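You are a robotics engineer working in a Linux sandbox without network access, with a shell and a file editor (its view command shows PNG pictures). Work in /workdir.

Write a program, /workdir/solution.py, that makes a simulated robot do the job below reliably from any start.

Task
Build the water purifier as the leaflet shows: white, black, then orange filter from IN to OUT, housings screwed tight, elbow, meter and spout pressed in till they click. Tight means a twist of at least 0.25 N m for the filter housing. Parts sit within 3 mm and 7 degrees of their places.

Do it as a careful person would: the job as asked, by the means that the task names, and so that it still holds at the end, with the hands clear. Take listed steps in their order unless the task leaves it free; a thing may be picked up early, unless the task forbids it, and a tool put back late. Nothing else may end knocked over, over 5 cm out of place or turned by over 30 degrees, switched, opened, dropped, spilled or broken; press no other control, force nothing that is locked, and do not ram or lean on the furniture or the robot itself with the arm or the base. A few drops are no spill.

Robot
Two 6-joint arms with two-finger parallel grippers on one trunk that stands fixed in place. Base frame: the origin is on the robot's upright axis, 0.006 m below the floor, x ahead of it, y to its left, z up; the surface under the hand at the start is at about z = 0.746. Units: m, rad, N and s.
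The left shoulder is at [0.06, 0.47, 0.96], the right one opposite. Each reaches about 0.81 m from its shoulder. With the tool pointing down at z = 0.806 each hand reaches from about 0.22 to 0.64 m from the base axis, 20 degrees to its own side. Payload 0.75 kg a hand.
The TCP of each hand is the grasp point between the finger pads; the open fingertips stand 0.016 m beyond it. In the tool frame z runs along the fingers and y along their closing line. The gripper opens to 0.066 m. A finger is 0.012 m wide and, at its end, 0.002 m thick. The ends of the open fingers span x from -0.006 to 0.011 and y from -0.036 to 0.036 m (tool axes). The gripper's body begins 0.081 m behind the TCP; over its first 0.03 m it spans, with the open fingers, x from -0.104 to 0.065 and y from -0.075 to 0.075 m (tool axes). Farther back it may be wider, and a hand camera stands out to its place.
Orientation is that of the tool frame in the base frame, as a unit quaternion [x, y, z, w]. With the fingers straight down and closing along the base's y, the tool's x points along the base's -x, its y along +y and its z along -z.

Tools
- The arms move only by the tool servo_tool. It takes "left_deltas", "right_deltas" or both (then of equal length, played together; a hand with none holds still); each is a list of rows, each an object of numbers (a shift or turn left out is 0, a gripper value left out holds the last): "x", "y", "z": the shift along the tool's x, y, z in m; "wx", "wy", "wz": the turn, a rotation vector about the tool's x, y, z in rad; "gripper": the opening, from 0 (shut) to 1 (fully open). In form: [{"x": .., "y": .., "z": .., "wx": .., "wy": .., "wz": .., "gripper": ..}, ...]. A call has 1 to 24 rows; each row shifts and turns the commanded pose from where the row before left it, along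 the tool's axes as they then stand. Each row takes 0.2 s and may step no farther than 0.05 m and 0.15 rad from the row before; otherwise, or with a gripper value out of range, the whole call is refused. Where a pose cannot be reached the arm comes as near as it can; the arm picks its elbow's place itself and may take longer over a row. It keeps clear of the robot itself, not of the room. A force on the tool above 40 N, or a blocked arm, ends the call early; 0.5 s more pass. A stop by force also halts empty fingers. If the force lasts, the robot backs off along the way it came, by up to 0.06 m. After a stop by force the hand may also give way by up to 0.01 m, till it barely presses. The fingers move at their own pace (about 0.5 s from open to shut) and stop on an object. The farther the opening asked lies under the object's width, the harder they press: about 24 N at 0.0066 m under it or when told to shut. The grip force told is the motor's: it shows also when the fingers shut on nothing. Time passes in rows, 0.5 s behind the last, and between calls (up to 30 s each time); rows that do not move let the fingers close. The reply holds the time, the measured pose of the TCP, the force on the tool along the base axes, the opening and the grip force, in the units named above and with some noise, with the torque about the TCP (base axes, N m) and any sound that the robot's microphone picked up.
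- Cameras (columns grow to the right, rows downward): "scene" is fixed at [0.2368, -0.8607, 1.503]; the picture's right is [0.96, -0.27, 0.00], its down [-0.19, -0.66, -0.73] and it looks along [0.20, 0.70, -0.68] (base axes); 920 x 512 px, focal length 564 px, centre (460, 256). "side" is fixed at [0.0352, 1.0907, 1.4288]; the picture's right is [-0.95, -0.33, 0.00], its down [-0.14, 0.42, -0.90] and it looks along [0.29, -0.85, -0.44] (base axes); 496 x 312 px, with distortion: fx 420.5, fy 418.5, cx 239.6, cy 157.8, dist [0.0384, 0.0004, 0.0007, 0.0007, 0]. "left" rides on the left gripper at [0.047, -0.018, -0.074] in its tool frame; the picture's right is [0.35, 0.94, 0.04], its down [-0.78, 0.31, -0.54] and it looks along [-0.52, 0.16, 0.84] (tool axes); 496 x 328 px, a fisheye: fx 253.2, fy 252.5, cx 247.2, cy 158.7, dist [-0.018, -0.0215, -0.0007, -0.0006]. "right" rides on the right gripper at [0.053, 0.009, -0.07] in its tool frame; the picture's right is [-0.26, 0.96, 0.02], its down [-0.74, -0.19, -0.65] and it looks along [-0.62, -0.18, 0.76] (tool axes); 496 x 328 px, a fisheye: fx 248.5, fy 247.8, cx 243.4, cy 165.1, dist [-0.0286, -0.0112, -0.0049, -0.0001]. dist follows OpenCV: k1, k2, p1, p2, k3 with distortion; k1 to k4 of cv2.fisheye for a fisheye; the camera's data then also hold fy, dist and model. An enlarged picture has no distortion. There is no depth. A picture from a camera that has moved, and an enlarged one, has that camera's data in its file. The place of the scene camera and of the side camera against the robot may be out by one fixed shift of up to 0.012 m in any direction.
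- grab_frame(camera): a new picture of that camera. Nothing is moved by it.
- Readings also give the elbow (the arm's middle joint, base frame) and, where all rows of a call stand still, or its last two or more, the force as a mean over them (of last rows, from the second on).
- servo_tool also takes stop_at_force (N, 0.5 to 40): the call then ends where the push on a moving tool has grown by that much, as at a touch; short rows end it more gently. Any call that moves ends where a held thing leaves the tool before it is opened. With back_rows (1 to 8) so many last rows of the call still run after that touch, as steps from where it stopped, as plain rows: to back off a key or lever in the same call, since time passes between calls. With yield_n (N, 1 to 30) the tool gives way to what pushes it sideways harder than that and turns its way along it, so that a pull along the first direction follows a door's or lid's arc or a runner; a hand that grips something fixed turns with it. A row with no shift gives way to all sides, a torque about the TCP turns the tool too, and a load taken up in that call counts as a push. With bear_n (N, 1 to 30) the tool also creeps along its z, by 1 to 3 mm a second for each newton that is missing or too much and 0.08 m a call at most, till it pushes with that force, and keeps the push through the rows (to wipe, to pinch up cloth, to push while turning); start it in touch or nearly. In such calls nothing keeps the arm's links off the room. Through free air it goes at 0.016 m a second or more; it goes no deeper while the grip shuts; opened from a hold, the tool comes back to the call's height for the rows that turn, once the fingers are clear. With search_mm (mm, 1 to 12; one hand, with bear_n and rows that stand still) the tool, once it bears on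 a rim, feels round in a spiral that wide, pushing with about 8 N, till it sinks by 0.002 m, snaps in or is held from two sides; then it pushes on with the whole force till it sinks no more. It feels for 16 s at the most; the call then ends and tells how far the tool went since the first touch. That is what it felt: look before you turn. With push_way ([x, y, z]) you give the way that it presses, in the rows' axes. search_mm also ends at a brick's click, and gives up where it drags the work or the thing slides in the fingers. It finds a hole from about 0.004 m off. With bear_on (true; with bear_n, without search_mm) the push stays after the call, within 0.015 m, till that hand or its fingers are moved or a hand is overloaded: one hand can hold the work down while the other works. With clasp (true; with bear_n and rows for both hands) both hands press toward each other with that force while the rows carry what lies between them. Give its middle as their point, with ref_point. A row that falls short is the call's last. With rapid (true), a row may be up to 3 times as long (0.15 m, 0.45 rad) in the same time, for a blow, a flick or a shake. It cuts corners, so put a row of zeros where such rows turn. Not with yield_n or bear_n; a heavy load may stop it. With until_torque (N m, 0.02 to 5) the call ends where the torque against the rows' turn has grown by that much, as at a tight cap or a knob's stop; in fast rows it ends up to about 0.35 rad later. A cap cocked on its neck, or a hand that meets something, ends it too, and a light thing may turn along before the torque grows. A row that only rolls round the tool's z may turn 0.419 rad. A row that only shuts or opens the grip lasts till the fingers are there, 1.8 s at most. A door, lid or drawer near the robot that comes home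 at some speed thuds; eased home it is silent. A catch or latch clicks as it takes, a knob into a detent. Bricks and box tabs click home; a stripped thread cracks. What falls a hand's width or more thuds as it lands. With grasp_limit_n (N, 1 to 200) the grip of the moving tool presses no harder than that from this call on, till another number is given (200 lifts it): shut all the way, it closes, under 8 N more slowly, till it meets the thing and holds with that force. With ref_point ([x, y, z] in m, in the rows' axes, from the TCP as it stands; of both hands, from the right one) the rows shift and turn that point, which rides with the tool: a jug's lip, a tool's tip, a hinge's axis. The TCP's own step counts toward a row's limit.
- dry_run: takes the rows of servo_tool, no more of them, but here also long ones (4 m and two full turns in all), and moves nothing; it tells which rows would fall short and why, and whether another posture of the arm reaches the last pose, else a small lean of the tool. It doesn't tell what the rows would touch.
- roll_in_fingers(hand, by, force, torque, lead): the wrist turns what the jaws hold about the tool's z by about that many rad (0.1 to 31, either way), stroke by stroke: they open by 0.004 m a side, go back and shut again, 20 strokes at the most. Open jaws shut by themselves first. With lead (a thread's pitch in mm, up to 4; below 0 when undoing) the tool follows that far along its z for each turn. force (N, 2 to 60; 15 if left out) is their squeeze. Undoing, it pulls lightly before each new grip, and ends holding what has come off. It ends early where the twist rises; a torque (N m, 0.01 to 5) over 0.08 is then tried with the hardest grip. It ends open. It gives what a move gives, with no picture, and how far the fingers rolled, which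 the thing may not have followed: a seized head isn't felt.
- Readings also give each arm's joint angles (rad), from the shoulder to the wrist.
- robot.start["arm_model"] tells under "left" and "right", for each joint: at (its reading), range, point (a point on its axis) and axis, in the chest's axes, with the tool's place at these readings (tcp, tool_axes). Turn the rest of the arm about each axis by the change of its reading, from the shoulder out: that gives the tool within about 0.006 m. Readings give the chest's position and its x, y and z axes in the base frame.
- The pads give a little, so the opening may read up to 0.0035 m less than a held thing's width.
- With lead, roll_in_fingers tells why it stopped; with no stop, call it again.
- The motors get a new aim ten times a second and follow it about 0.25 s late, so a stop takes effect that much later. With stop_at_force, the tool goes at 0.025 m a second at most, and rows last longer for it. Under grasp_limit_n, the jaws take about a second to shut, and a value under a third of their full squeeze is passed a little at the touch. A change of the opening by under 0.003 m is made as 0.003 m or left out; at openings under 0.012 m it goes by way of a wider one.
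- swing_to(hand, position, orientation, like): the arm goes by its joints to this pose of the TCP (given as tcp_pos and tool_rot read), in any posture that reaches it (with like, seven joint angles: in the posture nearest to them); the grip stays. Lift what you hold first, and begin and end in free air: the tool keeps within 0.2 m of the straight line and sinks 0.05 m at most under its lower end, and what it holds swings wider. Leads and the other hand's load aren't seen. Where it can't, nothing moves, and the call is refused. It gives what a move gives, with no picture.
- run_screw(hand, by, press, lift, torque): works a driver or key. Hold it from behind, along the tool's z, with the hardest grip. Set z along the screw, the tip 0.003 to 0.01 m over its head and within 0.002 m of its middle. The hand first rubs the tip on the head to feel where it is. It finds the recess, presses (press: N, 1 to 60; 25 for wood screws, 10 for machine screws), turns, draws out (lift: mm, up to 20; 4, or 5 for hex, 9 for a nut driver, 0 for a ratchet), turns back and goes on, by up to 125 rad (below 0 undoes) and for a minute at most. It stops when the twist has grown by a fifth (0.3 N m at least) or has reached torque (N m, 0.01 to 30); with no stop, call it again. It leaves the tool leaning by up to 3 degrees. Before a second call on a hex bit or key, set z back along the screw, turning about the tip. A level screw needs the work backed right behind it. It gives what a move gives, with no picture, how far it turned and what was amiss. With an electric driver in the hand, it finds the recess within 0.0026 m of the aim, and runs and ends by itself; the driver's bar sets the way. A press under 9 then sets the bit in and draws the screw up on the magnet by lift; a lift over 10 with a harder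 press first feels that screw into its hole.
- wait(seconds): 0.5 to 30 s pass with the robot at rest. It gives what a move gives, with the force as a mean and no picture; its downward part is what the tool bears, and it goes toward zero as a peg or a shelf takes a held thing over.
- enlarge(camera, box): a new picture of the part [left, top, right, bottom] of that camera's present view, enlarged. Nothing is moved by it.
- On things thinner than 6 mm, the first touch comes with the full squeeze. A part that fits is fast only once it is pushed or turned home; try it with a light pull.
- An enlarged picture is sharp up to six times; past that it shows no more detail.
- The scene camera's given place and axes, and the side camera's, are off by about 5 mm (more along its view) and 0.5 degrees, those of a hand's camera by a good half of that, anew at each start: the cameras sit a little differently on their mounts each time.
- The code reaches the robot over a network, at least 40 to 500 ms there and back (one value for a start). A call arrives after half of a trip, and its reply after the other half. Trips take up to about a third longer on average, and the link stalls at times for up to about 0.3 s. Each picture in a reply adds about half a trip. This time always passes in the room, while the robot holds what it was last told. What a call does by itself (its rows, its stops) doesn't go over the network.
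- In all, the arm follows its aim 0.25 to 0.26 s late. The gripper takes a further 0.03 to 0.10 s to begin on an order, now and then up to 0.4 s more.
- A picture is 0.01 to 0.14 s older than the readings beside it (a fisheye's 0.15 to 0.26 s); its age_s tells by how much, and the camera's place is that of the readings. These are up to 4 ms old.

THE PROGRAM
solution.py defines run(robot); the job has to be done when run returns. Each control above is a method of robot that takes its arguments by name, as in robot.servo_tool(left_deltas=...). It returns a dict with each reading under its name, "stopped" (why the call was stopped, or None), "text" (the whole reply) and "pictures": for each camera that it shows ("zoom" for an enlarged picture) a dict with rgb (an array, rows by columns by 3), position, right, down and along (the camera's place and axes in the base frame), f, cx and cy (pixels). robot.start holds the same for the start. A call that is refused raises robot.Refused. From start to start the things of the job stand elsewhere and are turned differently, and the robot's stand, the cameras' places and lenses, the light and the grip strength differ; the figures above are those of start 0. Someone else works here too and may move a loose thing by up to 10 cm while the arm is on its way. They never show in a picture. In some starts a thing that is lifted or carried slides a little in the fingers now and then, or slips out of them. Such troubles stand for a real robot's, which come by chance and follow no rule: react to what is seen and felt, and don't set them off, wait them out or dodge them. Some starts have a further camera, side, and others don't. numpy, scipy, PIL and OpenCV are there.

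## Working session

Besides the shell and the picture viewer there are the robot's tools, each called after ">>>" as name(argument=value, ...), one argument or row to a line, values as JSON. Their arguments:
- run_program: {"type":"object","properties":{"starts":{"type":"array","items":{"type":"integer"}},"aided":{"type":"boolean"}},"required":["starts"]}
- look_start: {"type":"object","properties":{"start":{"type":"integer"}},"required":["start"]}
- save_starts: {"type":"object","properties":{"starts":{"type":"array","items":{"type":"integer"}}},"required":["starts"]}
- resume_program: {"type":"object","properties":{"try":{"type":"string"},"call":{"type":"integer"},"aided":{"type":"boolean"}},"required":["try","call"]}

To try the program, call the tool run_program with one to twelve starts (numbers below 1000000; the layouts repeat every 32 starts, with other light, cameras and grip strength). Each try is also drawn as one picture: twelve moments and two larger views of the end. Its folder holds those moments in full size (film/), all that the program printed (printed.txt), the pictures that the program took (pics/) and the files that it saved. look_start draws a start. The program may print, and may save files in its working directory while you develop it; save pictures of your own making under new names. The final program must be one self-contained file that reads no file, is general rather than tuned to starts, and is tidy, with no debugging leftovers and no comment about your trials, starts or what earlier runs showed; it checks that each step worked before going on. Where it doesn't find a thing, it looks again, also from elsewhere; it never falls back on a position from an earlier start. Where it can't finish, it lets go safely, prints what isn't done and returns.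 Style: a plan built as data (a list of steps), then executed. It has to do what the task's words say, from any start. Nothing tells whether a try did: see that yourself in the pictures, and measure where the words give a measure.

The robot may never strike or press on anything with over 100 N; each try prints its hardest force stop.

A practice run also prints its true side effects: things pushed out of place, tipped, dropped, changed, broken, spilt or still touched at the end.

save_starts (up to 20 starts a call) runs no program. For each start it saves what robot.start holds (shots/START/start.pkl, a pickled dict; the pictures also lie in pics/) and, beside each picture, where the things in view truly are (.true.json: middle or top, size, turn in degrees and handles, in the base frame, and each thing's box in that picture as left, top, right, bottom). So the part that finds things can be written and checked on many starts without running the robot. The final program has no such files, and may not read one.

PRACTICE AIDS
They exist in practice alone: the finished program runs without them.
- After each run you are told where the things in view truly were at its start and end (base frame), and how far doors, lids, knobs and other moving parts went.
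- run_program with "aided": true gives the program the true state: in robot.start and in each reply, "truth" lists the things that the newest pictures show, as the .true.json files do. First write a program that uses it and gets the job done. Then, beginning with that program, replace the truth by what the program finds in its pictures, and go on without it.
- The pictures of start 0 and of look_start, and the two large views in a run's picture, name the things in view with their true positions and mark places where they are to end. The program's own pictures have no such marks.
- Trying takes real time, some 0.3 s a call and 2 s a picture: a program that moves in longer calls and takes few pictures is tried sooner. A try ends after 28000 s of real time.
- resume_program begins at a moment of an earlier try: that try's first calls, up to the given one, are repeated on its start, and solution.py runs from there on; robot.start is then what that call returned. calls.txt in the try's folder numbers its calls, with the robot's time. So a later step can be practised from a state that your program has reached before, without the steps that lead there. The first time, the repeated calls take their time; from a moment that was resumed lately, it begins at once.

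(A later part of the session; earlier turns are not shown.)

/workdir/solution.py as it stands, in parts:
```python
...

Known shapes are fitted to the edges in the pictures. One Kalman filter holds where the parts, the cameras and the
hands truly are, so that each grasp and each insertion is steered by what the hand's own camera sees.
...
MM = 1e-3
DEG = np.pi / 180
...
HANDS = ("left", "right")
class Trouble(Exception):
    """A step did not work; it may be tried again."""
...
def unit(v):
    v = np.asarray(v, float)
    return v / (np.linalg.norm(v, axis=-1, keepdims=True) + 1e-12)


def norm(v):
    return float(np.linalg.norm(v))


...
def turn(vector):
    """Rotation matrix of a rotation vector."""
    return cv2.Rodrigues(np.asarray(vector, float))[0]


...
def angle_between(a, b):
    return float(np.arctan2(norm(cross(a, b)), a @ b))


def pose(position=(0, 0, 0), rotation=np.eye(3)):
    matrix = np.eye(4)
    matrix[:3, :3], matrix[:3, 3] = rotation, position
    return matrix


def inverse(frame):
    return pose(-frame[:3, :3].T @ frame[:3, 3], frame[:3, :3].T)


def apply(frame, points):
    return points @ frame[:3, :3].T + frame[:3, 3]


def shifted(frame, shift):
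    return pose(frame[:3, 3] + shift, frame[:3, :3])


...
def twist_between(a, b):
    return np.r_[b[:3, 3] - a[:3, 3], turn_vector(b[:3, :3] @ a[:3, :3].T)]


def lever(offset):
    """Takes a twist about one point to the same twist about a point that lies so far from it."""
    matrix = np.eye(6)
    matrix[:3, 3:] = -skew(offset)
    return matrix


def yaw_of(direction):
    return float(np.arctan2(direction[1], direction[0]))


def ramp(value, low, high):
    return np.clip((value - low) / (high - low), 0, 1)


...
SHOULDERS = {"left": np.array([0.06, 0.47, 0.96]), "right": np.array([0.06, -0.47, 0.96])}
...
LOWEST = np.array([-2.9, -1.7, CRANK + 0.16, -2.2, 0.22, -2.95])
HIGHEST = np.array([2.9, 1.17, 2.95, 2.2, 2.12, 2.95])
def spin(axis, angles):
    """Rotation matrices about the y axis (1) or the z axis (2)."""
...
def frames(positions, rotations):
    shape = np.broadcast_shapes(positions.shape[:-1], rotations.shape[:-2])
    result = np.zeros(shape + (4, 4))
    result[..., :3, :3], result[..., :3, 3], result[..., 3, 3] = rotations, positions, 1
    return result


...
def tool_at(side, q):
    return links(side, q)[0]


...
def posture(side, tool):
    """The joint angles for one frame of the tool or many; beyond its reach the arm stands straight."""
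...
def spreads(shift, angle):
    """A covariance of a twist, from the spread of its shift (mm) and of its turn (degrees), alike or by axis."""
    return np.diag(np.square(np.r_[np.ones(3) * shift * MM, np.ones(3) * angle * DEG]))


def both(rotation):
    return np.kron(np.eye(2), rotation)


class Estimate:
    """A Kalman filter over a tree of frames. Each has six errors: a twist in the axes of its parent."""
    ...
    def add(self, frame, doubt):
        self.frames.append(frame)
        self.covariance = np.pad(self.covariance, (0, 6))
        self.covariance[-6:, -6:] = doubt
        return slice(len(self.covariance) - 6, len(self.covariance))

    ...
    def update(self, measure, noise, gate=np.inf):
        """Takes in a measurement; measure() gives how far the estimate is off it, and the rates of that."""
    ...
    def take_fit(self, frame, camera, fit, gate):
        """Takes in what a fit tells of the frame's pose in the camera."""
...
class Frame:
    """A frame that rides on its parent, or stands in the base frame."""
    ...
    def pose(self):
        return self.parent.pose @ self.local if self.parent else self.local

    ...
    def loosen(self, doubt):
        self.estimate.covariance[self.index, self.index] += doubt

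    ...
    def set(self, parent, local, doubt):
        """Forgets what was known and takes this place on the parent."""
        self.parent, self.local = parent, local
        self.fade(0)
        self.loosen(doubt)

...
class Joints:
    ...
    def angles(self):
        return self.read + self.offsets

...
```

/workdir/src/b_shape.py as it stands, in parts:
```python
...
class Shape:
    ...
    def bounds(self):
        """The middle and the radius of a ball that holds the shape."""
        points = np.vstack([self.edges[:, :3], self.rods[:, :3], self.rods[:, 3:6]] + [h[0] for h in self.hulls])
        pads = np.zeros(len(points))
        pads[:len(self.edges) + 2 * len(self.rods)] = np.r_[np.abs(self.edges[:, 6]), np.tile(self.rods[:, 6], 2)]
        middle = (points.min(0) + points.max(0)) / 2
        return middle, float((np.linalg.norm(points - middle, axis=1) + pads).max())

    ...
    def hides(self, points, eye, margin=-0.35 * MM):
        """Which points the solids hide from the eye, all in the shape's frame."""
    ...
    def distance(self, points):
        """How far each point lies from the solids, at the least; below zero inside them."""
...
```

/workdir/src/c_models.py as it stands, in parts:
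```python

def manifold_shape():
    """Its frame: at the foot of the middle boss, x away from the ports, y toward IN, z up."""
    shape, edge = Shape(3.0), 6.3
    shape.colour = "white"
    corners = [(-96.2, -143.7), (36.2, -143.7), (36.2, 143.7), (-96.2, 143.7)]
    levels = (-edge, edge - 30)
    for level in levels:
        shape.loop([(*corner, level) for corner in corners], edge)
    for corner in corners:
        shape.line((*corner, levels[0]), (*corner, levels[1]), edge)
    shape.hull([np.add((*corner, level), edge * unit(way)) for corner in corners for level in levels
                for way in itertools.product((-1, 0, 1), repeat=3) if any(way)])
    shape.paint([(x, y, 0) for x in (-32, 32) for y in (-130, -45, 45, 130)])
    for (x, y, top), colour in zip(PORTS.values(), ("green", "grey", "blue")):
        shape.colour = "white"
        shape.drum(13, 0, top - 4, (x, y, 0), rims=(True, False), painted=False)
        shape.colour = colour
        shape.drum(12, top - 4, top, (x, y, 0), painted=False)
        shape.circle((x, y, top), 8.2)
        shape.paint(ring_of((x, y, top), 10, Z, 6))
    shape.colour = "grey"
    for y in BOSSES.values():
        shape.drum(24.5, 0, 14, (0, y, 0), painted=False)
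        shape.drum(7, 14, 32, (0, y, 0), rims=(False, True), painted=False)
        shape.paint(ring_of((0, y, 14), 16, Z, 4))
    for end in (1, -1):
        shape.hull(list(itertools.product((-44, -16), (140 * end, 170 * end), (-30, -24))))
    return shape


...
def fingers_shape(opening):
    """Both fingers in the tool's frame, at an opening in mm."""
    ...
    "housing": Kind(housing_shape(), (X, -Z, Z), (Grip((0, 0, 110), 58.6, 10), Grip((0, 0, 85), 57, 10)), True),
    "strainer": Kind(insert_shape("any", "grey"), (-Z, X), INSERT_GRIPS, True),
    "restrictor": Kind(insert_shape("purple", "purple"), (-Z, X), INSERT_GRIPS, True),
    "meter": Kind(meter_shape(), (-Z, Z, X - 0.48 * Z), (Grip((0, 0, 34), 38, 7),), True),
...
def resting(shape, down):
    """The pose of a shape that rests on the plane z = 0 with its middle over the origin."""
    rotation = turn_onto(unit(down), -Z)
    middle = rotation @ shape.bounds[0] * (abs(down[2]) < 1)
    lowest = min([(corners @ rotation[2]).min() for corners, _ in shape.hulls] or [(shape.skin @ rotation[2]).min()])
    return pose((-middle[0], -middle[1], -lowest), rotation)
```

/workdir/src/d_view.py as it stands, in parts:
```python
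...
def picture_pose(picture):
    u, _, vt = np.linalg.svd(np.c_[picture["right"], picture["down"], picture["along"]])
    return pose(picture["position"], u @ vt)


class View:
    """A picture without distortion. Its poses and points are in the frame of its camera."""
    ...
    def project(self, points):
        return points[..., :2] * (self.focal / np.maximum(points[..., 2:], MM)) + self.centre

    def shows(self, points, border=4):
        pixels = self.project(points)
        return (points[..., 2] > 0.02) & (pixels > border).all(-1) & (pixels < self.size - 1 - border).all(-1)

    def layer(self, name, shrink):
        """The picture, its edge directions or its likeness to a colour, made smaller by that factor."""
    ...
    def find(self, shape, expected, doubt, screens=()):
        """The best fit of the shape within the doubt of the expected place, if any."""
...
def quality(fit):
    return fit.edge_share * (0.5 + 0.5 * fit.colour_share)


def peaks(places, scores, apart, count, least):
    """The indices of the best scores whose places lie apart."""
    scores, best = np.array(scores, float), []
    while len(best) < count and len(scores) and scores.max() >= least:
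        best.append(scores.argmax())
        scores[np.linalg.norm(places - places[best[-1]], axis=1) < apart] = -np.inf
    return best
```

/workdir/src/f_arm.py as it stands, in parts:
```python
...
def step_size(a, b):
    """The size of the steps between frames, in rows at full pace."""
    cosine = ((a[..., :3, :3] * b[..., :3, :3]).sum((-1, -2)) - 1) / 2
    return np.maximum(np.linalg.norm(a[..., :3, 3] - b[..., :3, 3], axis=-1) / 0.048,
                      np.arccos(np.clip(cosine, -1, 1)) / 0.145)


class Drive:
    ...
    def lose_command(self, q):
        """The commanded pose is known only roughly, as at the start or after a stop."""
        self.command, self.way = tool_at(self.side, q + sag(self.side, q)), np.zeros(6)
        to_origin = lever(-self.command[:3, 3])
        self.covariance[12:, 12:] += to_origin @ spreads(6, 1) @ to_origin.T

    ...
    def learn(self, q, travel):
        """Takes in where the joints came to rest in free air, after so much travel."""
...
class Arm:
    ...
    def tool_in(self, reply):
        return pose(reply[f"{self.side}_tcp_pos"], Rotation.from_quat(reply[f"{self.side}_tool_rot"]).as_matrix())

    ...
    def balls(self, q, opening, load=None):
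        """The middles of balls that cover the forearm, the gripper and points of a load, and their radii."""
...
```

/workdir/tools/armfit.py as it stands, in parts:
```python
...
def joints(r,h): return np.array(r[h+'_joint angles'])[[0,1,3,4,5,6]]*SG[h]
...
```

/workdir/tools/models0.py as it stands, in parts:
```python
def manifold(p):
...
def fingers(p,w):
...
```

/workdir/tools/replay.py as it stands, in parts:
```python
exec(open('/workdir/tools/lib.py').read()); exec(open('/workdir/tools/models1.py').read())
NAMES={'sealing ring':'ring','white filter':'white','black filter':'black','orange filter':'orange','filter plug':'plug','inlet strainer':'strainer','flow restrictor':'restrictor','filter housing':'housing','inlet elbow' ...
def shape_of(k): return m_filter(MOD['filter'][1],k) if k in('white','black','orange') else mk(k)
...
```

View /workdir/start0/pics/000_scene.png

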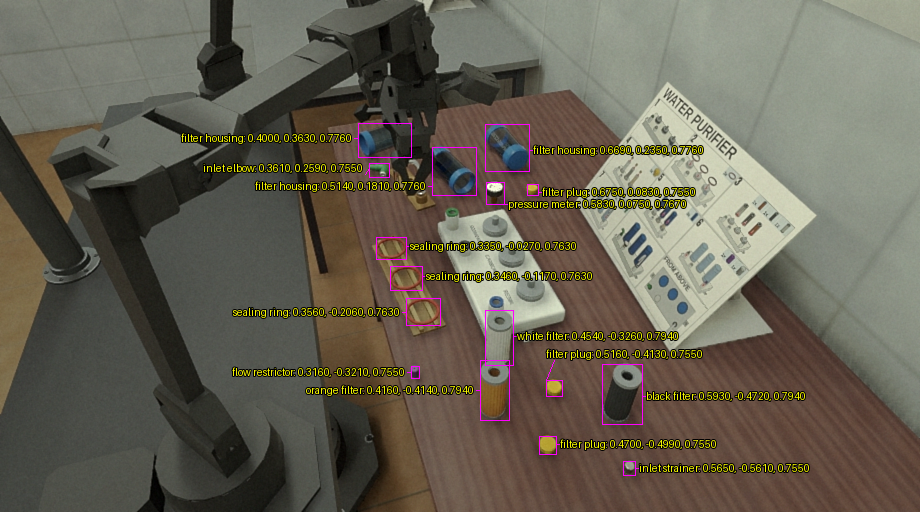

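```bash
cd /workdir && cat > src/g_cell.py <<'EOF'

# ---------------------------------------------------------------------------------------------------- the cell

TABLE_HEIGHT = 0.746
WORK_AREA = np.array([(0.18, -0.8), (0.95, 0.7)])
FIXTURES = ("manifold", "leaflet", "holder", "rack")
PARTS = ("housing", "housing", "housing", "white filter", "black filter", "orange filter", "ring", "ring", "ring",
         "meter", "plug", "plug", "plug", "elbow", "restrictor", "strainer", "spout")


class Thing(Frame):
    """A thing of the job. It has no parent while its place is unknown."""

    def __init__(self, estimate, name):
        super().__init__(estimate, None, pose(), spreads(0, 0))
        self.name, self.fitted, self.last_seen = name, False, None

    @property
    def kind(self):
        return KINDS[self.name]

    @property
    def shape(self):
        return self.kind.shape

    @property
    def middle(self):
        return apply(self.pose, self.shape.bounds[0])

    def loosen_about(self, point, doubt):
        """Adds a doubt whose turns go about a point, which is given in the thing's own frame."""
        arm = lever(-self.local[:3, :3] @ point)
        self.loosen(arm @ doubt @ arm.T)

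    def lose(self):
        self.last_seen = self.middle
        self.set(None, pose(), spreads(0, 0))


def rest_doubt(kind, place, shift, yaw):
    """The doubt of a thing that rests on a level face, from that of its shift (mm) and of its yaw (degrees)."""
    if abs(place[2, 2]) > 0.99:
        return spreads(np.array([shift, shift, 0.3]), np.array([0.1, 0.1, 0 if kind.round else yaw]))
    tilt = 0.4 if kind.round and abs(place[2, 2]) < 0.1 else 5
    return spreads(np.array([shift, shift, 0.3 * tilt + 0.2]), np.array([tilt, tilt, yaw]))


def in_the_way(screen, screen_place, shape, place):
    """Whether the screen may hide some of the shape from a camera at the origin."""
    (a, a_radius), (b, b_radius) = screen.bounds, shape.bounds
    a, b = apply(screen_place, a), apply(place, b)
    if norm(a) < a_radius or norm(b) < b_radius:
        return True
    return (norm(a) - a_radius < norm(b) + b_radius
            and angle_between(a, b) < np.arcsin(a_radius / norm(a)) + np.arcsin(b_radius / norm(b)))


class Cell:
    """What is known of the table, the things on it, the cameras and the arms, and the looking that tells it."""

    def __init__(self, robot):
        self.robot, self.estimate = robot, Estimate()
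        self.table = Frame(self.estimate, None, pose(TABLE_HEIGHT * Z), spreads(10 * Z, 0))
        self.arms = {side: Arm(self.estimate, side, robot.start) for side in HANDS}
        self.lenses = dict(robot.start["pictures"])
        self.fixed_cameras = [name for name in self.lenses if name not in HANDS]
        self.cameras = {name: Frame(self.estimate, None, picture_pose(self.lenses[name]), spreads(10, 0.6))
                        for name in self.fixed_cameras}
        self.cameras.update({side: arm.camera for side, arm in self.arms.items()})
        self.things = [Thing(self.estimate, name) for name in FIXTURES + PARTS]
        self.manifold, self.leaflet, self.holder, self.rack = self.things[:len(FIXTURES)]
        self.footprints = np.zeros((0, 2))

    @property
    def known(self):
        return [thing for thing in self.things if thing.parent]

    @property
    def loose(self):
        return [thing for thing in self.known if thing.parent is self.table and thing.name in PARTS]

    def named(self, name):
        return [thing for thing in self.things if thing.name == name]

    def read(self, reply):
        for side, arm in self.arms.items():
            arm.read(arm.tool_in(reply))
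            arm.opening = reply[f"{side}_opening"]

    def enlarge(self, name, low, high):
        size = np.array(self.lenses[name]["rgb"].shape[1::-1])
        low, high = np.maximum(low, 0), np.minimum(high, size)
        if (high - low).min() < 16:
            return None
        picture = self.robot.enlarge(camera=name, box=[int(edge) for edge in (*low, *high)])["pictures"]["zoom"]
        if name in HANDS:
            self.arms[name].read(picture_pose(picture) @ inverse(self.arms[name].mount))
        return picture

    def photo(self, name, point, radius):
        """A view of the ball round the point, or None if that camera does not face it."""
        lens, (x, y, z) = self.lenses[name], apply(inverse(self.cameras[name].pose), point)
        if z < 0.02:
            return None
        off = np.arctan2(np.hypot(x, y), z) if lens.get("model") == "fisheye" else np.hypot(x, y) / z
        pixel = lens["f"] * off * unit((x, y)) + (lens["cx"], lens["cy"])
        half = np.clip(lens["f"] * np.arctan(radius / norm((x, y, z))), 20, 170)
        picture = self.enlarge(name, pixel - half, pixel + half)
        return picture and View(picture, self.cameras[name])

    def panorama(self, name):
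        """A view of all that the camera shows; a fixed camera's is pieced together from enlarged pictures."""
        lens = self.lenses[name]
        size, centre = np.array(lens["rgb"].shape[1::-1]), np.array([lens["cx"], lens["cy"]])
        if name in HANDS:
            return View(self.enlarge(name, size * (0.12, 0.03), size * (0.88, 0.97)), self.cameras[name])
        zoom = int(np.clip(round(1200 / lens["f"]), 2, 3))
        whole = {"rgb": cv2.resize(lens["rgb"], None, fx=zoom, fy=zoom) * 0, "f": zoom * lens["f"],
                 "cx": zoom * centre[0], "cy": zoom * centre[1]}
        for corner in itertools.product(range(zoom), repeat=2):
            tile = self.enlarge(name, size * corner / zoom - 6, size * np.add(corner, 1) / zoom + 6)
            scale = whole["f"] / tile["f"]
            warp = np.c_[scale * np.eye(2), zoom * centre - 0.5 - scale * (np.array([tile["cx"], tile["cy"]]) - 0.5)]
            cv2.warpAffine(tile["rgb"], warp, whole["rgb"].shape[1::-1], whole["rgb"], cv2.INTER_CUBIC,
                           cv2.BORDER_TRANSPARENT)
        return View(whole, self.cameras[name])

    def screens(self, camera, but=None):
        """The shapes that may hide something from the camera, and their places in its frame."""
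        screens = [(thing.shape, thing.pose) for thing in self.known if thing is not but]
        screens += [screen for arm in self.arms.values() for screen in arm.screens(camera is arm.camera)]
        back = inverse(camera.pose)
        return [(shape, back @ place) for shape, place in screens]

    def screens_for(self, camera, thing, place):
        return [screen for screen in self.screens(camera, thing) if in_the_way(*screen, thing.shape, place)]

    def showing(self, name, points, but=None):
        """The share of the points that lie open to the camera."""
        lens, points = self.lenses[name], apply(inverse(self.cameras[name].pose), points)
        limits = np.array(lens["rgb"].shape[1::-1]) / 2 / lens["f"]
        limits = np.tan(limits) if lens.get("model") == "fisheye" else limits
        shown = (np.abs(points[:, :2]) < limits * points[:, 2:]).all(1)
        for screen, place in self.screens(self.cameras[name], but):
            back = inverse(place)
            shown[shown] = ~screen.hides(apply(back, points[shown]), back[:3, 3])
        return shown.mean()

    def see(self, view, thing):
        """Takes in what the view shows of the thing: True if it is there, False if not, None if that can't be told."""
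        expected, doubt = self.estimate.doubt(thing, view.camera)
        screens = self.screens_for(view.camera, thing, expected)
        sight = view.sight(thing.shape, expected, screens)
        if sight.weights.sum() < 10 or sight.share < (0.03 if thing is self.manifold else 0.25):
            return None
        fit = view.find(thing.shape, expected, doubt, screens)
        if convincing(fit) and self.estimate.take_fit(thing, view.camera, fit, 40):
            return True
        return False if sight.share > 0.5 else None

    def see_fingers(self, view, arm):
        expected, doubt = self.estimate.doubt(arm.hand, view.camera)
        fit = view.find(fingers_shape(round(arm.opening / MM)), expected, doubt)
        return convincing(fit) and self.estimate.take_fit(arm.hand, view.camera, fit, 40)

    def watch(self, thing, cameras, others=(), point=None, radius=None):
        """Looks closely at the thing, and at the others beside it; tells whether any of the cameras saw it."""
        seen = False
        for name in cameras:
            skin = apply(thing.pose, thing.shape.edges[::4, :3])
            if self.showing(name, skin, thing) > 0.2:
                view = self.photo(name, thing.middle if point is None else point,
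                                  radius or thing.shape.bounds[1] + 0.015)
                if view:
                    for other in others:
                        self.see(view, other)
                    seen |= bool(self.see(view, thing))
        return seen

    def levels(self, spots):
        """How high above the table a thing would rest at each of the spots, which are given in the table's frame."""
        levels = np.zeros(len(spots))
        for base, low, high, height in ((self.rack, (-30, -125), (30, 125), RACK_HEIGHT),
                                        (self.manifold, (-100, -147), (40, 147), MANIFOLD_HEIGHT)):
            if base.parent:
                local = apply(inverse(base.local), spots)[:, :2] / MM
                levels[((local > low) & (local < high)).all(1)] = height * MM
        return levels

    def cells(self, view, thing, step, near, level):
        """The spots where the thing might rest in the view, in the table's frame, and their pixels."""
        low, high = WORK_AREA if near is None else np.clip([near[0][:2] - near[1], near[0][:2] + near[1]], *WORK_AREA)
        spots = np.stack(np.meshgrid(*(np.arange(a, b, step) for a, b in zip(low, high)), [0]), -1).reshape(-1, 3)
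        spots[:, 2] = self.levels(spots) if level is None else level
        points = apply(inverse(view.camera.pose) @ self.table.pose, spots + min(thing.shape.bounds[1] / 2, 0.03) * Z)
        spots, points = spots[view.shows(points)], points[view.shows(points)]
        pixels = view.project(points)
        if len(thing.shape.spots) and len(spots):
            colour = np.bincount(thing.shape.spots[:, 3].astype(int)).argmax()
            apart = cv2.distanceTransform((view.layer(colour, 2) < 0.45).astype(np.uint8), cv2.DIST_L2, 3)
            close = 2 * apart[tuple((pixels[:, ::-1] / 2).astype(int).T)] < thing.shape.bounds[1] * view.focal / points[:, 2]
            spots, pixels = spots[close], pixels[close]
        return spots, pixels

    def guesses(self, view, thing, downs, near, level):
        """The poses on the table at which the view looks most like the thing."""
        shape, to_camera = thing.shape, inverse(view.camera.pose) @ self.table.pose
        step = np.clip(shape.bounds[1] / 10, 2 * MM, 9 * MM)
        spots, pixels = self.cells(view, thing, step, near, level)
        yaws = np.arange(-30, 31, 5) if thing.name in FIXTURES else np.arange(0, 360, 12)
        rests = np.array([pose(rotation=turn(yaw * DEG * Z)) @ resting(shape, down) for down in downs
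                          for yaw in ((0,) if thing.kind.round and abs(down[2]) == 1 else yaws)])
        scores, choices = np.zeros(len(spots)), np.zeros(len(spots), int)
        patches = (pixels // (0.16 * view.focal)) @ (1, 1000)
        for patch in np.unique(patches):
            here = np.flatnonzero(patches == patch)
            middle = spots[here].mean(0)
            for i, rest in enumerate(rests):
                sight = view.sight(shape, to_camera @ shifted(rest, middle))
                if sight.share > 0.4:
                    found = view.search(sight, (spots[here] - middle) @ to_camera[:3, :3].T, step, 0.25)
                    choices[here[found > scores[here]]] = i
                    scores[here] = np.maximum(scores[here], found)
        likely = np.flatnonzero(scores > 0.08)
        middles = apply(to_camera, spots[likely] + apply(rests[0], shape.bounds[0])[2] * Z)
        for screen, place in self.screens(view.camera):
            back = inverse(place)
            scores[likely[screen.hides(apply(back, middles), back[:3, 3], -2 * MM)]] = 0
        best = peaks(spots, scores, min(0.8 * shape.bounds[1], 0.03), 8, 0.08)
        return [shifted(rests[choices[i]], spots[i]) for i in best], step

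    def crowded(self, thing, place):
        """Whether the thing would cut into another one at that place on the table."""
        points = apply(self.table.pose @ place, thing.shape.edges[:, :3])
        return any((other.shape.distance(apply(inverse(other.pose), points)) < -3 * MM).mean() > 0.05
                   for other in self.known if other is not thing) or any(
            norm(other.middle - points.mean(0)) < 0.02 for other in self.named(thing.name) if other.parent)

    def choose(self, name, view, things, places, doubts, reach):
        """Puts the things, which are alike, at the places that fit the view best and stand a closer look."""
        things, to_camera, fits = list(things), inverse(view.camera.pose) @ self.table.pose, []
        shape, spun = things[0].shape, both(to_camera[:3, :3])
        for place, doubt in zip(places, doubts):
            expected = to_camera @ place
            fit = view.fit(shape, expected, expected, spun @ doubt @ spun.T,
                           self.screens_for(view.camera, things[0], expected), reach)
            if fit and fit.seen_share > 0.3 and quality(fit) > 0.33:
                fits.append((quality(fit) * min(1, 0.4 + fit.seen_share), inverse(to_camera) @ fit.pose, place, doubt))
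        for _, fitted, place, doubt in sorted(fits, key=lambda entry: -entry[0]):
            if things and not self.crowded(things[0], fitted):
                things[0].set(self.table, place, doubt)
                if self.watch(things[0], [name]):
                    self.footprints = np.vstack([self.footprints, things.pop(0).middle[:2]])
                else:
                    things[0].set(None, pose(), spreads(0, 0))

    def search(self, name, view, things, downs, near=None, level=None):
        """Looks for the things, which are alike, all over the view or within near, a point and a distance."""
        kind = things[0].kind
        places, step = self.guesses(view, things[0], downs, near, level)
        arms = [lever(-place[:3, :3] @ kind.shape.bounds[0]) for place in places]
        shift = 25 if things[0] is self.manifold else 2 + step / MM
        doubts = [arm @ rest_doubt(kind, place, shift, 6) @ arm.T for arm, place in zip(arms, places)]
        self.choose(name, view, things, places, doubts, step)

    def search_holder(self, name, view, spout):
        places = [self.holder.local @ pose(np.array([0, y, 7]) * MM, turn(yaw * DEG * Z))
                  for y in HOLDER_SOCKETS for yaw in range(0, 360, 20)]
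        doubt = spreads(np.array([2, 2, 1]), np.array([2, 2, 10]))
        self.choose(name, view, [spout], places, [doubt] * len(places), 4 * MM)

    def place_rack(self):
        """The rack lies under the row of rings."""
        middles = np.array([ring.local[:3, 3] for ring in self.named("ring") if ring.parent is self.table])
        if len(middles) == 3:
            along = np.linalg.svd(middles - middles.mean(0))[2][0]
            self.rack.set(self.table, pose(middles.mean(0) * (1, 1, 0), turn((yaw_of(along) + np.pi / 2) * Z)),
                          spreads(np.array([3, 3, 0.1]), 2 * Z))

    def survey(self, name, view, any_way_up=False):
        """Looks all over the view for whatever has no known place."""
        for kind in dict.fromkeys(FIXTURES[:3] + PARTS):
            things = [thing for thing in self.named(kind) if not thing.parent]
            if not things or not (self.manifold.parent or kind == "manifold"):
                continue
            if kind == "spout" and self.holder.parent:
                self.search_holder(name, view, things[0])
            if kind == "ring" and not self.rack.parent:
                self.search(name, view, things, KINDS[kind].downs, level=RACK_HEIGHT * MM)
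                self.place_rack()
            elif any_way_up and not things[0].parent:
                self.search(name, view, things, KINDS[kind].downs)
            elif kind != "spout":
                self.search(name, view, things, KINDS[kind].downs[:2 if kind == "elbow" else 1],
                            level=0.0 if kind != "ring" else None)


def convincing(fit):
    return fit is not None and fit.edge_share > 0.5 and quality(fit) > 0.42
EOF
cat > src/h_plan.py <<'EOF'

# ---------------------------------------------------------------------------------------------------- planning

def strain(q):
    """How hard postures are on an arm: nothing well within its joints' ranges, endless beyond them."""
    room = np.minimum(q - LOWEST, HIGHEST - q)
    return np.where(room.min(-1) < 0, np.inf, (ramp(-room / (0.3, 0.3, 0.55, 0.5, 0.35, 0.3), -1, 0) ** 2).sum(-1))


def gaps_to(shape, place, middles, radii):
    """How far the balls stay from the shape, if that is less than 4 cm."""
    local = apply(inverse(place), middles)
    near = np.linalg.norm(local - shape.bounds[0], axis=-1) - radii < shape.bounds[1] + 0.04
    gaps = np.full(near.shape, 0.04)
    gaps[near] = np.minimum(shape.distance(local[near]) - np.broadcast_to(radii, near.shape)[near], 0.04)
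    return gaps


def clearances(cell, middles, radii, ignored=()):
    """How far the balls stay from the table and the things on it."""
    gaps = np.minimum(middles[..., 2] - cell.table.pose[2, 3] - radii, 0.04)
    for thing in cell.known:
        if thing not in ignored:
            gaps = np.minimum(gaps, gaps_to(thing.shape, thing.pose, middles, radii))
    return gaps


def raised(side, q, rise):
    tool = shifted(tool_at(side, q), rise * Z)
    return np.clip(posture(side, tool), np.minimum(LOWEST + (0, 0, 0.2, 0, 0, 0), q), np.maximum(HIGHEST, q))


def paced(side, corners, pace):
    """Postures a row apart along the corners, which start and end gently."""
    dense = np.vstack([np.linspace(a, b, 20, endpoint=False) for a, b in zip(corners, corners[1:])] + [corners[-1]])
    tools = tool_at(side, dense)
    steps = np.maximum(step_size(tools[:-1], tools[1:]), np.abs(np.diff(dense, axis=0)).max(1) / 0.2)
    lengths = np.r_[0, np.cumsum(steps)]
    rows = np.arange(int(lengths[-1] / pace) + 3)
    speeds = np.minimum(np.minimum((rows + 1) / 2, (rows[::-1] + 0.5) / 2.5), 1)
    marks = np.cumsum(speeds) / speeds.sum() * lengths[-1]
    return np.stack([np.interp(marks, lengths, angles) for angles in dense.T], -1)


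def route(cell, arm, goal):
    """The corners of a way to the goal posture that keeps the arm and its load clear of everything."""
    load = apply(arm.load.local, arm.load.shape.skin) if arm.load else None
    best, best_room = None, -0.012
    for rises in sorted(itertools.product((0, 0.04, 0.09, 0.15, 0.22), repeat=2), key=sum):
        corners = [arm.q, raised(arm.side, arm.q, rises[0]), raised(arm.side, goal, rises[1]), goal]
        path = np.vstack([arm.q, paced(arm.side, corners, 0.4)])
        middles, radii = arm.balls(path, arm.opening, load)
        gaps = clearances(cell, middles, radii, [arm.load]).min(1)
        moves = np.linalg.norm(middles[:, None] - middles[[0, -1]], axis=-1).max(-1)
        wanted = np.minimum((gaps[[0, -1]] - 2 * MM + 0.12 * moves).min(1), 0.035)
        room = np.minimum(gaps - wanted, np.where(gaps < np.minimum(wanted, 3 * MM), -1, 1)).min()
        if room >= 0:
            return corners
        if room > best_room:
            best, best_room = corners, room
    if best is None:
        raise Trouble("no free way for the arm")
    return best


def parking(side):
    out = 1 if side == "left" else -1
    return posture(side, pose((0.2, 0.7 * out, 1.1), turn(60 * DEG * out * Z) @ turn(np.pi * Y)))


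def viewpoints(cell, arm, point, count, height=0.19):
    """Postures, each as unlike the others as may be, from which the hand's camera faces the point."""
    random, outward = np.random.default_rng(1), yaw_of(point - SHOULDERS[arm.side])
    rotations = (spin(2, outward + random.uniform(-0.9, 0.9, 900)) @ spin(1, np.pi - random.uniform(-0.2, 0.9, 900))
                 @ spin(2, random.uniform(-np.pi, np.pi, 900)))
    lens = arm.camera.local
    ray = unit(lens[:3, 2] - 0.15 * lens[:3, 1])
    q = posture(arm.side, frames(point - rotations @ lens[:3, 3] - rotations @ ray * random.uniform(0.27, 0.42, (900, 1)),
                                 rotations))
    middles, radii = arm.balls(q, FULL_OPENING)
    fine = (strain(q) < 0.3) & ((middles[..., 2] - radii).min(1) > cell.table.pose[2, 3] + height)
    q = q[fine][clearances(cell, middles[fine], radii).min(1) > 0.039]
    chosen = list(q[np.argsort(np.abs(q - arm.q).sum(1))[:1]])
    while 0 < len(chosen) < min(count, len(q)):
        unlike = np.linalg.norm((q[:, None] - chosen) * (1, 2, 1.5, 1.2, 1.2, 0.5), axis=2).min(1)
        chosen.append(q[unlike.argmax()])
    return sorted(chosen, key=lambda angles: angles[5])
EOF
cat > src/i_work.py <<'EOF'

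# ------------------------------------------------------------------------------------------------------ moving

NO_PUSH = np.zeros(6)


class Mover:
    """Moves the arms, one at a time."""

    def __init__(self, robot):
        self.robot, self.cell = robot, Cell(robot)

    def servo(self, arm, rows, **options):
        """Plays the rows up to their end or a stop; gives the last reply."""
        for first in range(0, len(rows), 24):
            reply = self.robot.servo_tool(**{f"{arm.side}_deltas": rows[first:first + 24]}, **options)
            self.cell.read(reply)
            if reply["stopped"]:
                arm.drive.lose_command(arm.joints.read)
                break
        return reply

    def follow(self, arm, path, push=None, **options):
        """Takes the arm through the postures: in free air, or else in touch and with that push."""
        before = arm.joints.read
        rows = arm.drive.rows(before, path - arm.joints.offsets, NO_PUSH if push is None else push)
        reply = self.servo(arm, rows + [{}], **options)
        if push is None:
            if reply["stopped"]:
                raise Trouble(f"the {arm.side} arm was stopped: {reply['stopped']}")
            arm.drive.learn(arm.joints.read, np.abs(arm.joints.read - before).sum())
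        return reply

    def set_opening(self, arm, opening, **options):
        return self.servo(arm, [{"gripper": float(np.clip(opening / FULL_OPENING, 0, 1))}], **options)

    def park(self, arm):
        if np.abs(arm.q - parking(arm.side)).max() > 0.25:
            self.follow(arm, paced(arm.side, route(self.cell, arm, parking(arm.side)), 0.9))

    def travel(self, arm, goal):
        for other in self.cell.arms.values():
            if other is not arm:
                self.park(other)
        self.follow(arm, paced(arm.side, route(self.cell, arm, goal), 0.7 if arm.load else 0.9))


# ----------------------------------------------------------------------------------------------------- working

class Worker(Mover):
    """Does the steps of the plan."""

    def survey(self):
        cell = self.cell
        for arm in cell.arms.values():
            self.park(arm)
        for name in cell.fixed_cameras:
            if len(cell.known) < len(cell.things):
                cell.survey(name, cell.panorama(name))
        if not cell.manifold.parent:
            raise Trouble("the manifold was not found")
        cell.watch(cell.manifold, cell.fixed_cameras)

    def calibrate(self, side):
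        """Learns the errors of an arm and of its camera from views of the manifold and of the fingers."""
        cell, arm, good = self.cell, self.cell.arms[side], 0
        point = apply(cell.manifold.pose, np.array([-0.03, 0.04 if side == "left" else -0.04, 0]))
        for i, goal in enumerate(viewpoints(cell, arm, point, 7)):
            self.set_opening(arm, FULL_OPENING if i % 2 == 0 else 40 * MM)
            self.travel(arm, goal)
            view = cell.panorama(side)
            if i < 4:
                cell.see_fingers(view, arm)
            good += bool(cell.see(view, cell.manifold))
        if good < 4:
            raise Trouble(f"the {side} hand's camera did not see the manifold often enough")
EOF
cat > src/j_run.py <<'EOF'

def run(robot):
    worker = Worker(robot)
    worker.survey()
    for side in HANDS:
        worker.calibrate(side)
EOF
cat > tools/dev.py <<'EOF'

# ---- development wrapper (not part of the final program)
import os, sys, time, pickle, types, traceback, resource, io
np.set_printoptions(precision=1, suppress=True, linewidth=220)
DEV = types.SimpleNamespace(log=open('log.txt', 'w', buffering=1), calls=0, t=0.0, pics=0, n=0, data=[], last=None, truth=None)
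def dlog(*a): print('%4d %6.1f' % (DEV.calls, DEV.t), *a, file=DEV.log)
class Spy:
    def __init__(s, robot): s._r = robot; s.start = robot.start; s.Refused = robot.Refused
    def __getattr__(s, name):
        if name.startswith('_'): raise AttributeError(name)
        f = getattr(s._r, name)
        def call(**k):
            DEV.calls += 1; r = f(**k); DEV.t = r.get('time', DEV.t); DEV.pics += name == 'enlarge'
            if 'time' in r: DEV.last = {a: b for a, b in r.items() if a not in ('pictures', 'truth')}
            if r.get('truth'): DEV.truth = r['truth']
            if r.get('stopped'): dlog('STOPPED', r['stopped'])
            for line in r.get('text', '').split('\n'):
                if 'sound' in line.lower() or 'heard' in line.lower(): dlog('SOUND', line[:200])
            return r
        return call
def overlay(v, shape, places, screens, text, size=360):
    ss = [v.sight(shape, p, screens) for p in places]; px = np.vstack([s.pixels for s in ss])
    if not len(px): return
    lo, hi = px.min(0), px.max(0); c = (lo + hi) / 2; r = (hi - lo).max() * .6 + 12; k = size / (2 * r); off = size / 2 - k * c
    im = cv2.warpAffine(v.image.clip(0, 255).astype(np.uint8), np.array([[k, 0, off[0]], [0, k, off[1]]]), (size, size), flags=cv2.INTER_CUBIC)
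    for s, col in zip(ss, ((0, 255, 255), (255, 0, 255))):
        for x, y in np.round(s.pixels * k + off).astype(int):
            if 0 <= x < size - 1 and 0 <= y < size: im[y, x:x + 2] = col
    cv2.putText(im, text, (2, 12), 0, .42, (255, 255, 0), 1); os.makedirs('fit', exist_ok=True); DEV.n += 1
    cv2.imwrite('fit/%04d_%03d.jpg' % (DEV.calls, DEV.n % 1000), im[..., ::-1], [cv2.IMWRITE_JPEG_QUALITY, 92])
def patch(cls, name):
    def deco(f):
        old = getattr(cls, name); setattr(cls, name, lambda *a, **k: f(old, *a, **k)); return f
    return deco
def mmdeg(t): return np.r_[t[:3] / MM, t[3:] / DEG]
@patch(View, 'find')
def _(old, v, shape, expected, doubt, screens=()):
    f = old(v, shape, expected, doubt, screens); DEV.fit = (f, shape, expected, screens); return f
def _seen(cell, v, name, ok):
    cam = [n for n, c in cell.cameras.items() if c is v.camera][0]
    if DEV.fit is None: return
    f, shape, expected, screens = DEV.fit
    t = '%s %s %s' % (cam, name, ok) + (' e%.2f c%.2f s%.2f' % (f.edge_share, f.colour_share, f.seen_share) if f else '')
    dlog('   see', t, mmdeg(twist_between(expected, f.pose)) if f else '')
    overlay(v, shape, [expected] + ([f.pose] if f else []), screens, '%d ' % DEV.calls + t)
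@patch(Cell, 'see')
def _(old, cell, v, thing):
    DEV.fit = None; ok = old(cell, v, thing); _seen(cell, v, thing.name, ok); return ok
@patch(Cell, 'see_fingers')
def _(old, cell, v, arm):
    DEV.fit = None; ok = old(cell, v, arm); _seen(cell, v, 'fingers', ok); return ok
@patch(Cell, 'search')
def _(old, cell, name, v, things, *a, **k):
    t = time.process_time(); old(cell, name, v, things, *a, **k)
    dlog('  search', name, things[0].name, '%d/%d' % (sum(bool(x.parent) for x in things), len(things)), '%.1fs' % (time.process_time() - t))
@patch(Mover, 'follow')
def _(old, w, arm, path, push=None, **k):
    q0 = arm.joints.read.copy(); off = arm.joints.offsets.copy(); r = old(w, arm, path, push, **k); s = arm.side
    dlog('  move', s, len(path), 'err', mmdeg(twist_between(tool_at(s, path[-1]), tool_at(s, arm.q))), 'F', np.array(r[s + '_contact_force']), 'T', r[s + '_wrist_torque'], 'op %.1f' % (arm.opening / MM), '' if push is None else 'push %s' % push[:3])
    DEV.data.append(dict(call=DEV.calls, side=s, q0=q0, path=path - off, q=arm.joints.read.copy(), cmd=arm.drive.command.copy(), push=push, F=r[s + '_contact_force'], T=r[s + '_wrist_torque'], load=arm.load and arm.load.name))
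    return r
class _P(pickle.Pickler):
    def persistent_id(s, o):
        if isinstance(o, Spy): return 'robot'
        if isinstance(o, type) and globals().get(o.__name__) is o and o.__module__ == Cell.__module__: return o.__name__
class _U(pickle.Unpickler):
    def persistent_load(s, p): return s.robot if p == 'robot' else globals()[p]
def dump(worker, tag):
    lenses = worker.cell.lenses; worker.cell.lenses = {n: {**c, 'rgb': c['rgb'].shape} for n, c in lenses.items()}
    os.makedirs('state', exist_ok=True)
    with open('state/%s.pkl' % tag, 'wb') as f: _P(f).dump((worker, DEV.calls, DEV.last))
    worker.cell.lenses = lenses
def undump(path, robot=None):
    u = _U(open(path, 'rb')); u.robot = robot; worker, DEV.calls, DEV.last = u.load()
    worker.cell.lenses = {n: {**c, 'rgb': np.zeros(c['rgb'], np.uint8)} for n, c in worker.cell.lenses.items()}
    return worker
def finish():
    pickle.dump(DEV.data, open('moves.pkl', 'wb'))
    s = 'calls %d pics %d sim %.0fs cpu %.0fs mem %dMB' % (DEV.calls, DEV.pics, DEV.t, time.process_time(), resource.getrusage(0).ru_maxrss / 1024); dlog(s); print(s)
EOF
cat > tools/build.sh <<'EOF'
#!/bin/bash
# build.sh [experiment file]: solution.py = sources (+ dev wrapper + experiment)
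cd /workdir
if [ -z "$1" ]; then cat src/[a-z]_*.py > solution.py; else cat src/[a-z]_*.py tools/dev.py "$1" > solution.py; fi
python3 -c "compile(open('solution.py').read(),'solution.py','exec')" && wc -l solution.py
EOF
chmod +x tools/build.sh; mkdir -p exp
cat > exp/survey.py <<'EOF'
def run(robot):
    w = Worker(Spy(robot))
    try:
        w.survey(); dump(w, 'survey'); print('missing', [t.name for t in w.cell.things if not t.parent])
        for side in HANDS: w.calibrate(side)
        dump(w, 'cal')
        for t in w.cell.known: dlog(t.name, t.middle / MM)
    except Exception: traceback.print_exc()
    finish()
EOF
tools/build.sh exp/survey.py; cat runs/006_start0/calls.txt | head -5
```

```text
1629 solution.py
1 5.4 s servo_tool
2 6.7 s servo_tool
3 11.1 s servo_tool
4 16.6 s servo_tool
5 18.1 s servo_tool
```

>>> run_program(
  starts=[0,1,2,3],
)

```text
start 0: the program ran to its end; ended at 107 s after 73 calls; force stops 0; side effects: none; picture: runs/007_start0/film.png
truly, at the start (base frame, m): sealing ring middle [0.335, -0.027, 0.763], turned 99.0 degrees; white filter middle [0.454, -0.326, 0.794], turned 52.0 degrees; filter plug middle [0.516, -0.413, 0.755], turned -53.0 degrees; sealing ring middle [0.346, -0.117, 0.763], turned 97.0 degrees; black filter middle [0.593, -0.472, 0.794], turned -7.0 degrees; filter plug middle [0.675, 0.083, 0.755], turned 20.0 degrees; sealing ring middle [0.356, -0.206, 0.763], turned -64.0 degrees; orange filter middle [0.416, -0.414, 0.794], turned 152.0 degrees; filter plug middle [0.47, -0.499, 0.755], turned 16.0 degrees; inlet strainer middle [0.565, -0.561, 0.755], turned -157.0 degrees; flow restrictor middle [0.316, -0.321, 0.755], turned 160.0 degrees; filter housing middle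 [0.669, 0.235, 0.776], turned 96.0 degrees; filter housing middle [0.4, 0.363, 0.776], turned -162.0 degrees; filter housing middle [0.514, 0.181, 0.776], turned -75.0 degrees; inlet elbow middle [0.361, 0.259, 0.755], turned 60.0 degrees; pressure meter middle [0.583, 0.075, 0.767], turned -111.0 degrees
truly, at the end (base frame, m): sealing ring middle [0.335, -0.027, 0.763], turned 99.0 degrees; white filter middle [0.454, -0.326, 0.794], turned 52.0 degrees; filter plug middle [0.516, -0.413, 0.755], turned -53.0 degrees; sealing ring middle [0.346, -0.117, 0.763], turned 97.0 degrees; black filter middle [0.593, -0.472, 0.794], turned -7.0 degrees; filter plug middle [0.675, 0.083, 0.755], turned 20.0 degrees; sealing ring middle [0.356, -0.206, 0.763], turned -64.0 degrees; orange filter middle [0.416, -0.414, 0.794], turned 152.0 degrees; filter plug middle [0.47, -0.499, 0.755], turned 16.0 degrees; inlet strainer middle [0.565, -0.561, 0.755], turned -157.0 degrees; flow restrictor middle [0.316, -0.321, 0.755], turned 160.0 degrees; filter housing middle [0.669, 0.235, 0.776], turned 96.0 degrees; filter housing middle [0.4, 0.363, 0.776], turned -162.0 degrees; filter housing middle [0.514, 0.181, 0.776], turned -75.0 degrees; inlet elbow middle [0.361, 0.259, 0.755], turned 60.0 degrees; pressure meter middle [0.583, 0.075, 0.767], turned -111.0 degrees
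missing []
calls 73 pics 39 sim 107s cpu 12s mem 332MB

start 1: the program ran to its end; ended at 116 s after 87 calls; force stops 0; side effects: none; picture: runs/007_start1/film.png
truly, at the start (base frame, m): sealing ring middle [0.384, 0.002, 0.765], turned -91.0 degrees; white filter middle [0.662, -0.125, 0.796], turned -47.0 degrees; filter plug middle [0.575, -0.255, 0.757], turned -30.0 degrees; sealing ring middle [0.379, -0.088, 0.765], turned -98.0 degrees; black filter middle [0.618, -0.331, 0.796], turned -26.0 degrees; filter plug middle [0.685, 0.114, 0.757], turned -90.0 degrees; sealing ring middle [0.374, -0.178, 0.765], turned -112.0 degrees; orange filter middle [0.502, -0.285, 0.796], turned 15.0 degrees; filter plug middle [0.726, -0.428, 0.757], turned 13.0 degrees; inlet strainer middle [0.457, -0.357, 0.757], turned 38.0 degrees; flow restrictor middle [0.501, -0.336, 0.757], turned 88.0 degrees; filter housing middle [0.66, 0.026, 0.778], turned 82.0 degrees; filter housing middle [0.462, 0.501, 0.778], turned 150.0 degrees; filter housing middle [0.524, 0.385, 0.778], turned 4.0 degrees; inlet elbow middle [0.347, 0.302, 0.758], turned 121.0 degrees; pressure meter middle [0.687, 0.398, 0.769], turned -3.0 degrees
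truly, at the end (base frame, m): sealing ring middle [0.384, 0.002, 0.765], turned -91.0 degrees; white filter middle [0.662, -0.125, 0.796], turned -47.0 degrees; filter plug middle [0.575, -0.255, 0.757], turned -30.0 degrees; sealing ring middle [0.379, -0.088, 0.765], turned -98.0 degrees; black filter middle [0.618, -0.331, 0.796], turned -26.0 degrees; filter plug middle [0.685, 0.114, 0.757], turned -90.0 degrees; sealing ring middle [0.374, -0.178, 0.765], turned -112.0 degrees; orange filter middle [0.502, -0.285, 0.796], turned 15.0 degrees; filter plug middle [0.726, -0.428, 0.757], turned 13.0 degrees; inlet strainer middle [0.457, -0.357, 0.757], turned 38.0 degrees; flow restrictor middle [0.501, -0.336, 0.757], turned 88.0 degrees; filter housing middle [0.66, 0.026, 0.778], turned 82.0 degrees; filter housing middle [0.462, 0.501, 0.778], turned 150.0 degrees; filter housing middle [0.524, 0.385, 0.778], turned 4.0 degrees; inlet elbow middle [0.347, 0.302, 0.758], turned 121.0 degrees; pressure meter middle [0.687, 0.398, 0.769], turned -3.0 degrees
missing ['plug']
calls 87 pics 53 sim 116s cpu 12s mem 438MB

start 2: the program ran to its end; ended at 118 s after 77 calls; force stops 0; side effects: none; picture: runs/007_start2/film.png
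truly, at the start (base frame, m): sealing ring middle [0.348, 0.025, 0.748], turned 92.0 degrees; white filter middle [0.767, -0.32, 0.779], turned 42.0 degrees; filter plug middle [0.278, -0.112, 0.74], turned 29.0 degrees; sealing ring middle [0.352, -0.07, 0.748], turned -88.0 degrees; black filter middle [0.335, -0.256, 0.779], turned -70.0 degrees; filter plug middle [0.429, -0.449, 0.74], turned 171.0 degrees; sealing ring middle [0.353, -0.155, 0.748], turned 92.0 degrees; orange filter middle [0.489, -0.35, 0.779], turned 86.0 degrees; filter plug middle [0.413, -0.1, 0.74], turned -34.0 degrees; inlet strainer middle [0.454, -0.256, 0.74], turned 132.0 degrees; flow restrictor middle [0.519, -0.244, 0.74], turned -68.0 degrees; filter housing middle [0.351, 0.443, 0.761], turned 29.0 degrees; filter housing middle [0.537, 0.184, 0.761], turned -175.0 degrees; filter housing middle [0.607, 0.417, 0.761], turned -150.0 degrees; inlet elbow middle [0.527, 0.275, 0.741], turned -14.0 degrees; pressure meter middle [0.303, 0.191, 0.752], turned 84.0 degrees
truly, at the end (base frame, m): sealing ring middle [0.348, 0.025, 0.748], turned 92.0 degrees; white filter middle [0.767, -0.32, 0.779], turned 42.0 degrees; filter plug middle [0.278, -0.112, 0.74], turned 29.0 degrees; sealing ring middle [0.352, -0.07, 0.748], turned -88.0 degrees; black filter middle [0.335, -0.256, 0.779], turned -70.0 degrees; filter plug middle [0.429, -0.449, 0.74], turned 171.0 degrees; sealing ring middle [0.353, -0.155, 0.748], turned 92.0 degrees; orange filter middle [0.489, -0.35, 0.779], turned 86.0 degrees; filter plug middle [0.413, -0.1, 0.74], turned -34.0 degrees; inlet strainer middle [0.454, -0.256, 0.74], turned 132.0 degrees; flow restrictor middle [0.519, -0.244, 0.74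], turned -68.0 degrees; filter housing middle [0.351, 0.443, 0.761], turned 29.0 degrees; filter housing middle [0.537, 0.184, 0.761], turned -175.0 degrees; filter housing middle [0.607, 0.417, 0.761], turned -150.0 degrees; inlet elbow middle [0.527, 0.275, 0.741], turned -14.0 degrees; pressure meter middle [0.303, 0.191, 0.752], turned 84.0 degrees
missing []
calls 77 pics 40 sim 118s cpu 12s mem 355MB

start 3: the program ran to its end; ended at 168 s after 123 calls; force stops 0; side effects: none; picture: runs/007_start3/film.png
truly, at the start (base frame, m): sealing ring middle [0.323, -0.09, 0.765], turned -86.0 degrees; white filter middle [0.424, -0.435, 0.796], turned -17.0 degrees; filter plug middle [0.467, -0.328, 0.757], turned -79.0 degrees; sealing ring middle [0.324, -0.177, 0.765], turned 71.0 degrees; black filter middle [0.644, -0.181, 0.796], turned 19.0 degrees; filter plug middle [0.496, -0.297, 0.757], turned 31.0 degrees; sealing ring middle [0.327, -0.265, 0.765], turned 92.0 degrees; orange filter middle [0.576, -0.345, 0.796], turned -93.0 degrees; filter plug middle [0.668, -0.335, 0.757], turned 20.0 degrees; inlet strainer middle [0.585, -0.109, 0.757], turned -106.0 degrees; flow restrictor middle [0.604, -0.267, 0.757], turned -158.0 degrees; filter housing middle [0.374, 0.369, 0.778], turned 157.0 degrees; filter housing middle [0.6, 0.188, 0.778], turned 62.0 degrees; filter housing middle [0.452, 0.257, 0.778], turned 12.0 degrees; inlet elbow middle [0.492, 0.127, 0.758], turned 112.0 degrees; pressure meter middle [0.505, 0.364, 0.769], turned 4.0 degrees
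truly, at the end (base frame, m): sealing ring middle [0.323, -0.09, 0.765], turned -86.0 degrees; white filter middle [0.424, -0.435, 0.796], turned -17.0 degrees; filter plug middle [0.467, -0.328, 0.757], turned -79.0 degrees; sealing ring middle [0.324, -0.177, 0.765], turned 71.0 degrees; black filter middle [0.644, -0.181, 0.796], turned 19.0 degrees; filter plug middle [0.496, -0.297, 0.757], turned 31.0 degrees; sealing ring middle [0.327, -0.265, 0.765], turned 92.0 degrees; orange filter middle [0.576, -0.345, 0.796], turned -93.0 degrees; filter plug middle [0.668, -0.335, 0.757], turned 20.0 degrees; inlet strainer middle [0.585, -0.109, 0.757], turned -106.0 degrees; flow restrictor middle [0.604, -0.267, 0.757], turned -158.0 degrees; filter housing middle [0.374, 0.369, 0.778], turned 157.0 degrees; filter housing middle [0.6, 0.188, 0.778], turned 62.0 degrees; filter housing middle [0.452, 0.257, 0.778], turned 12.0 degrees; inlet elbow middle [0.492, 0.127, 0.758], turned 112.0 degrees; pressure meter middle [0.505, 0.364, 0.769], turned 4.0 degrees
missing ['rack', 'ring', 'spout']
calls 123 pics 88 sim 167s cpu 16s mem 383MB
```

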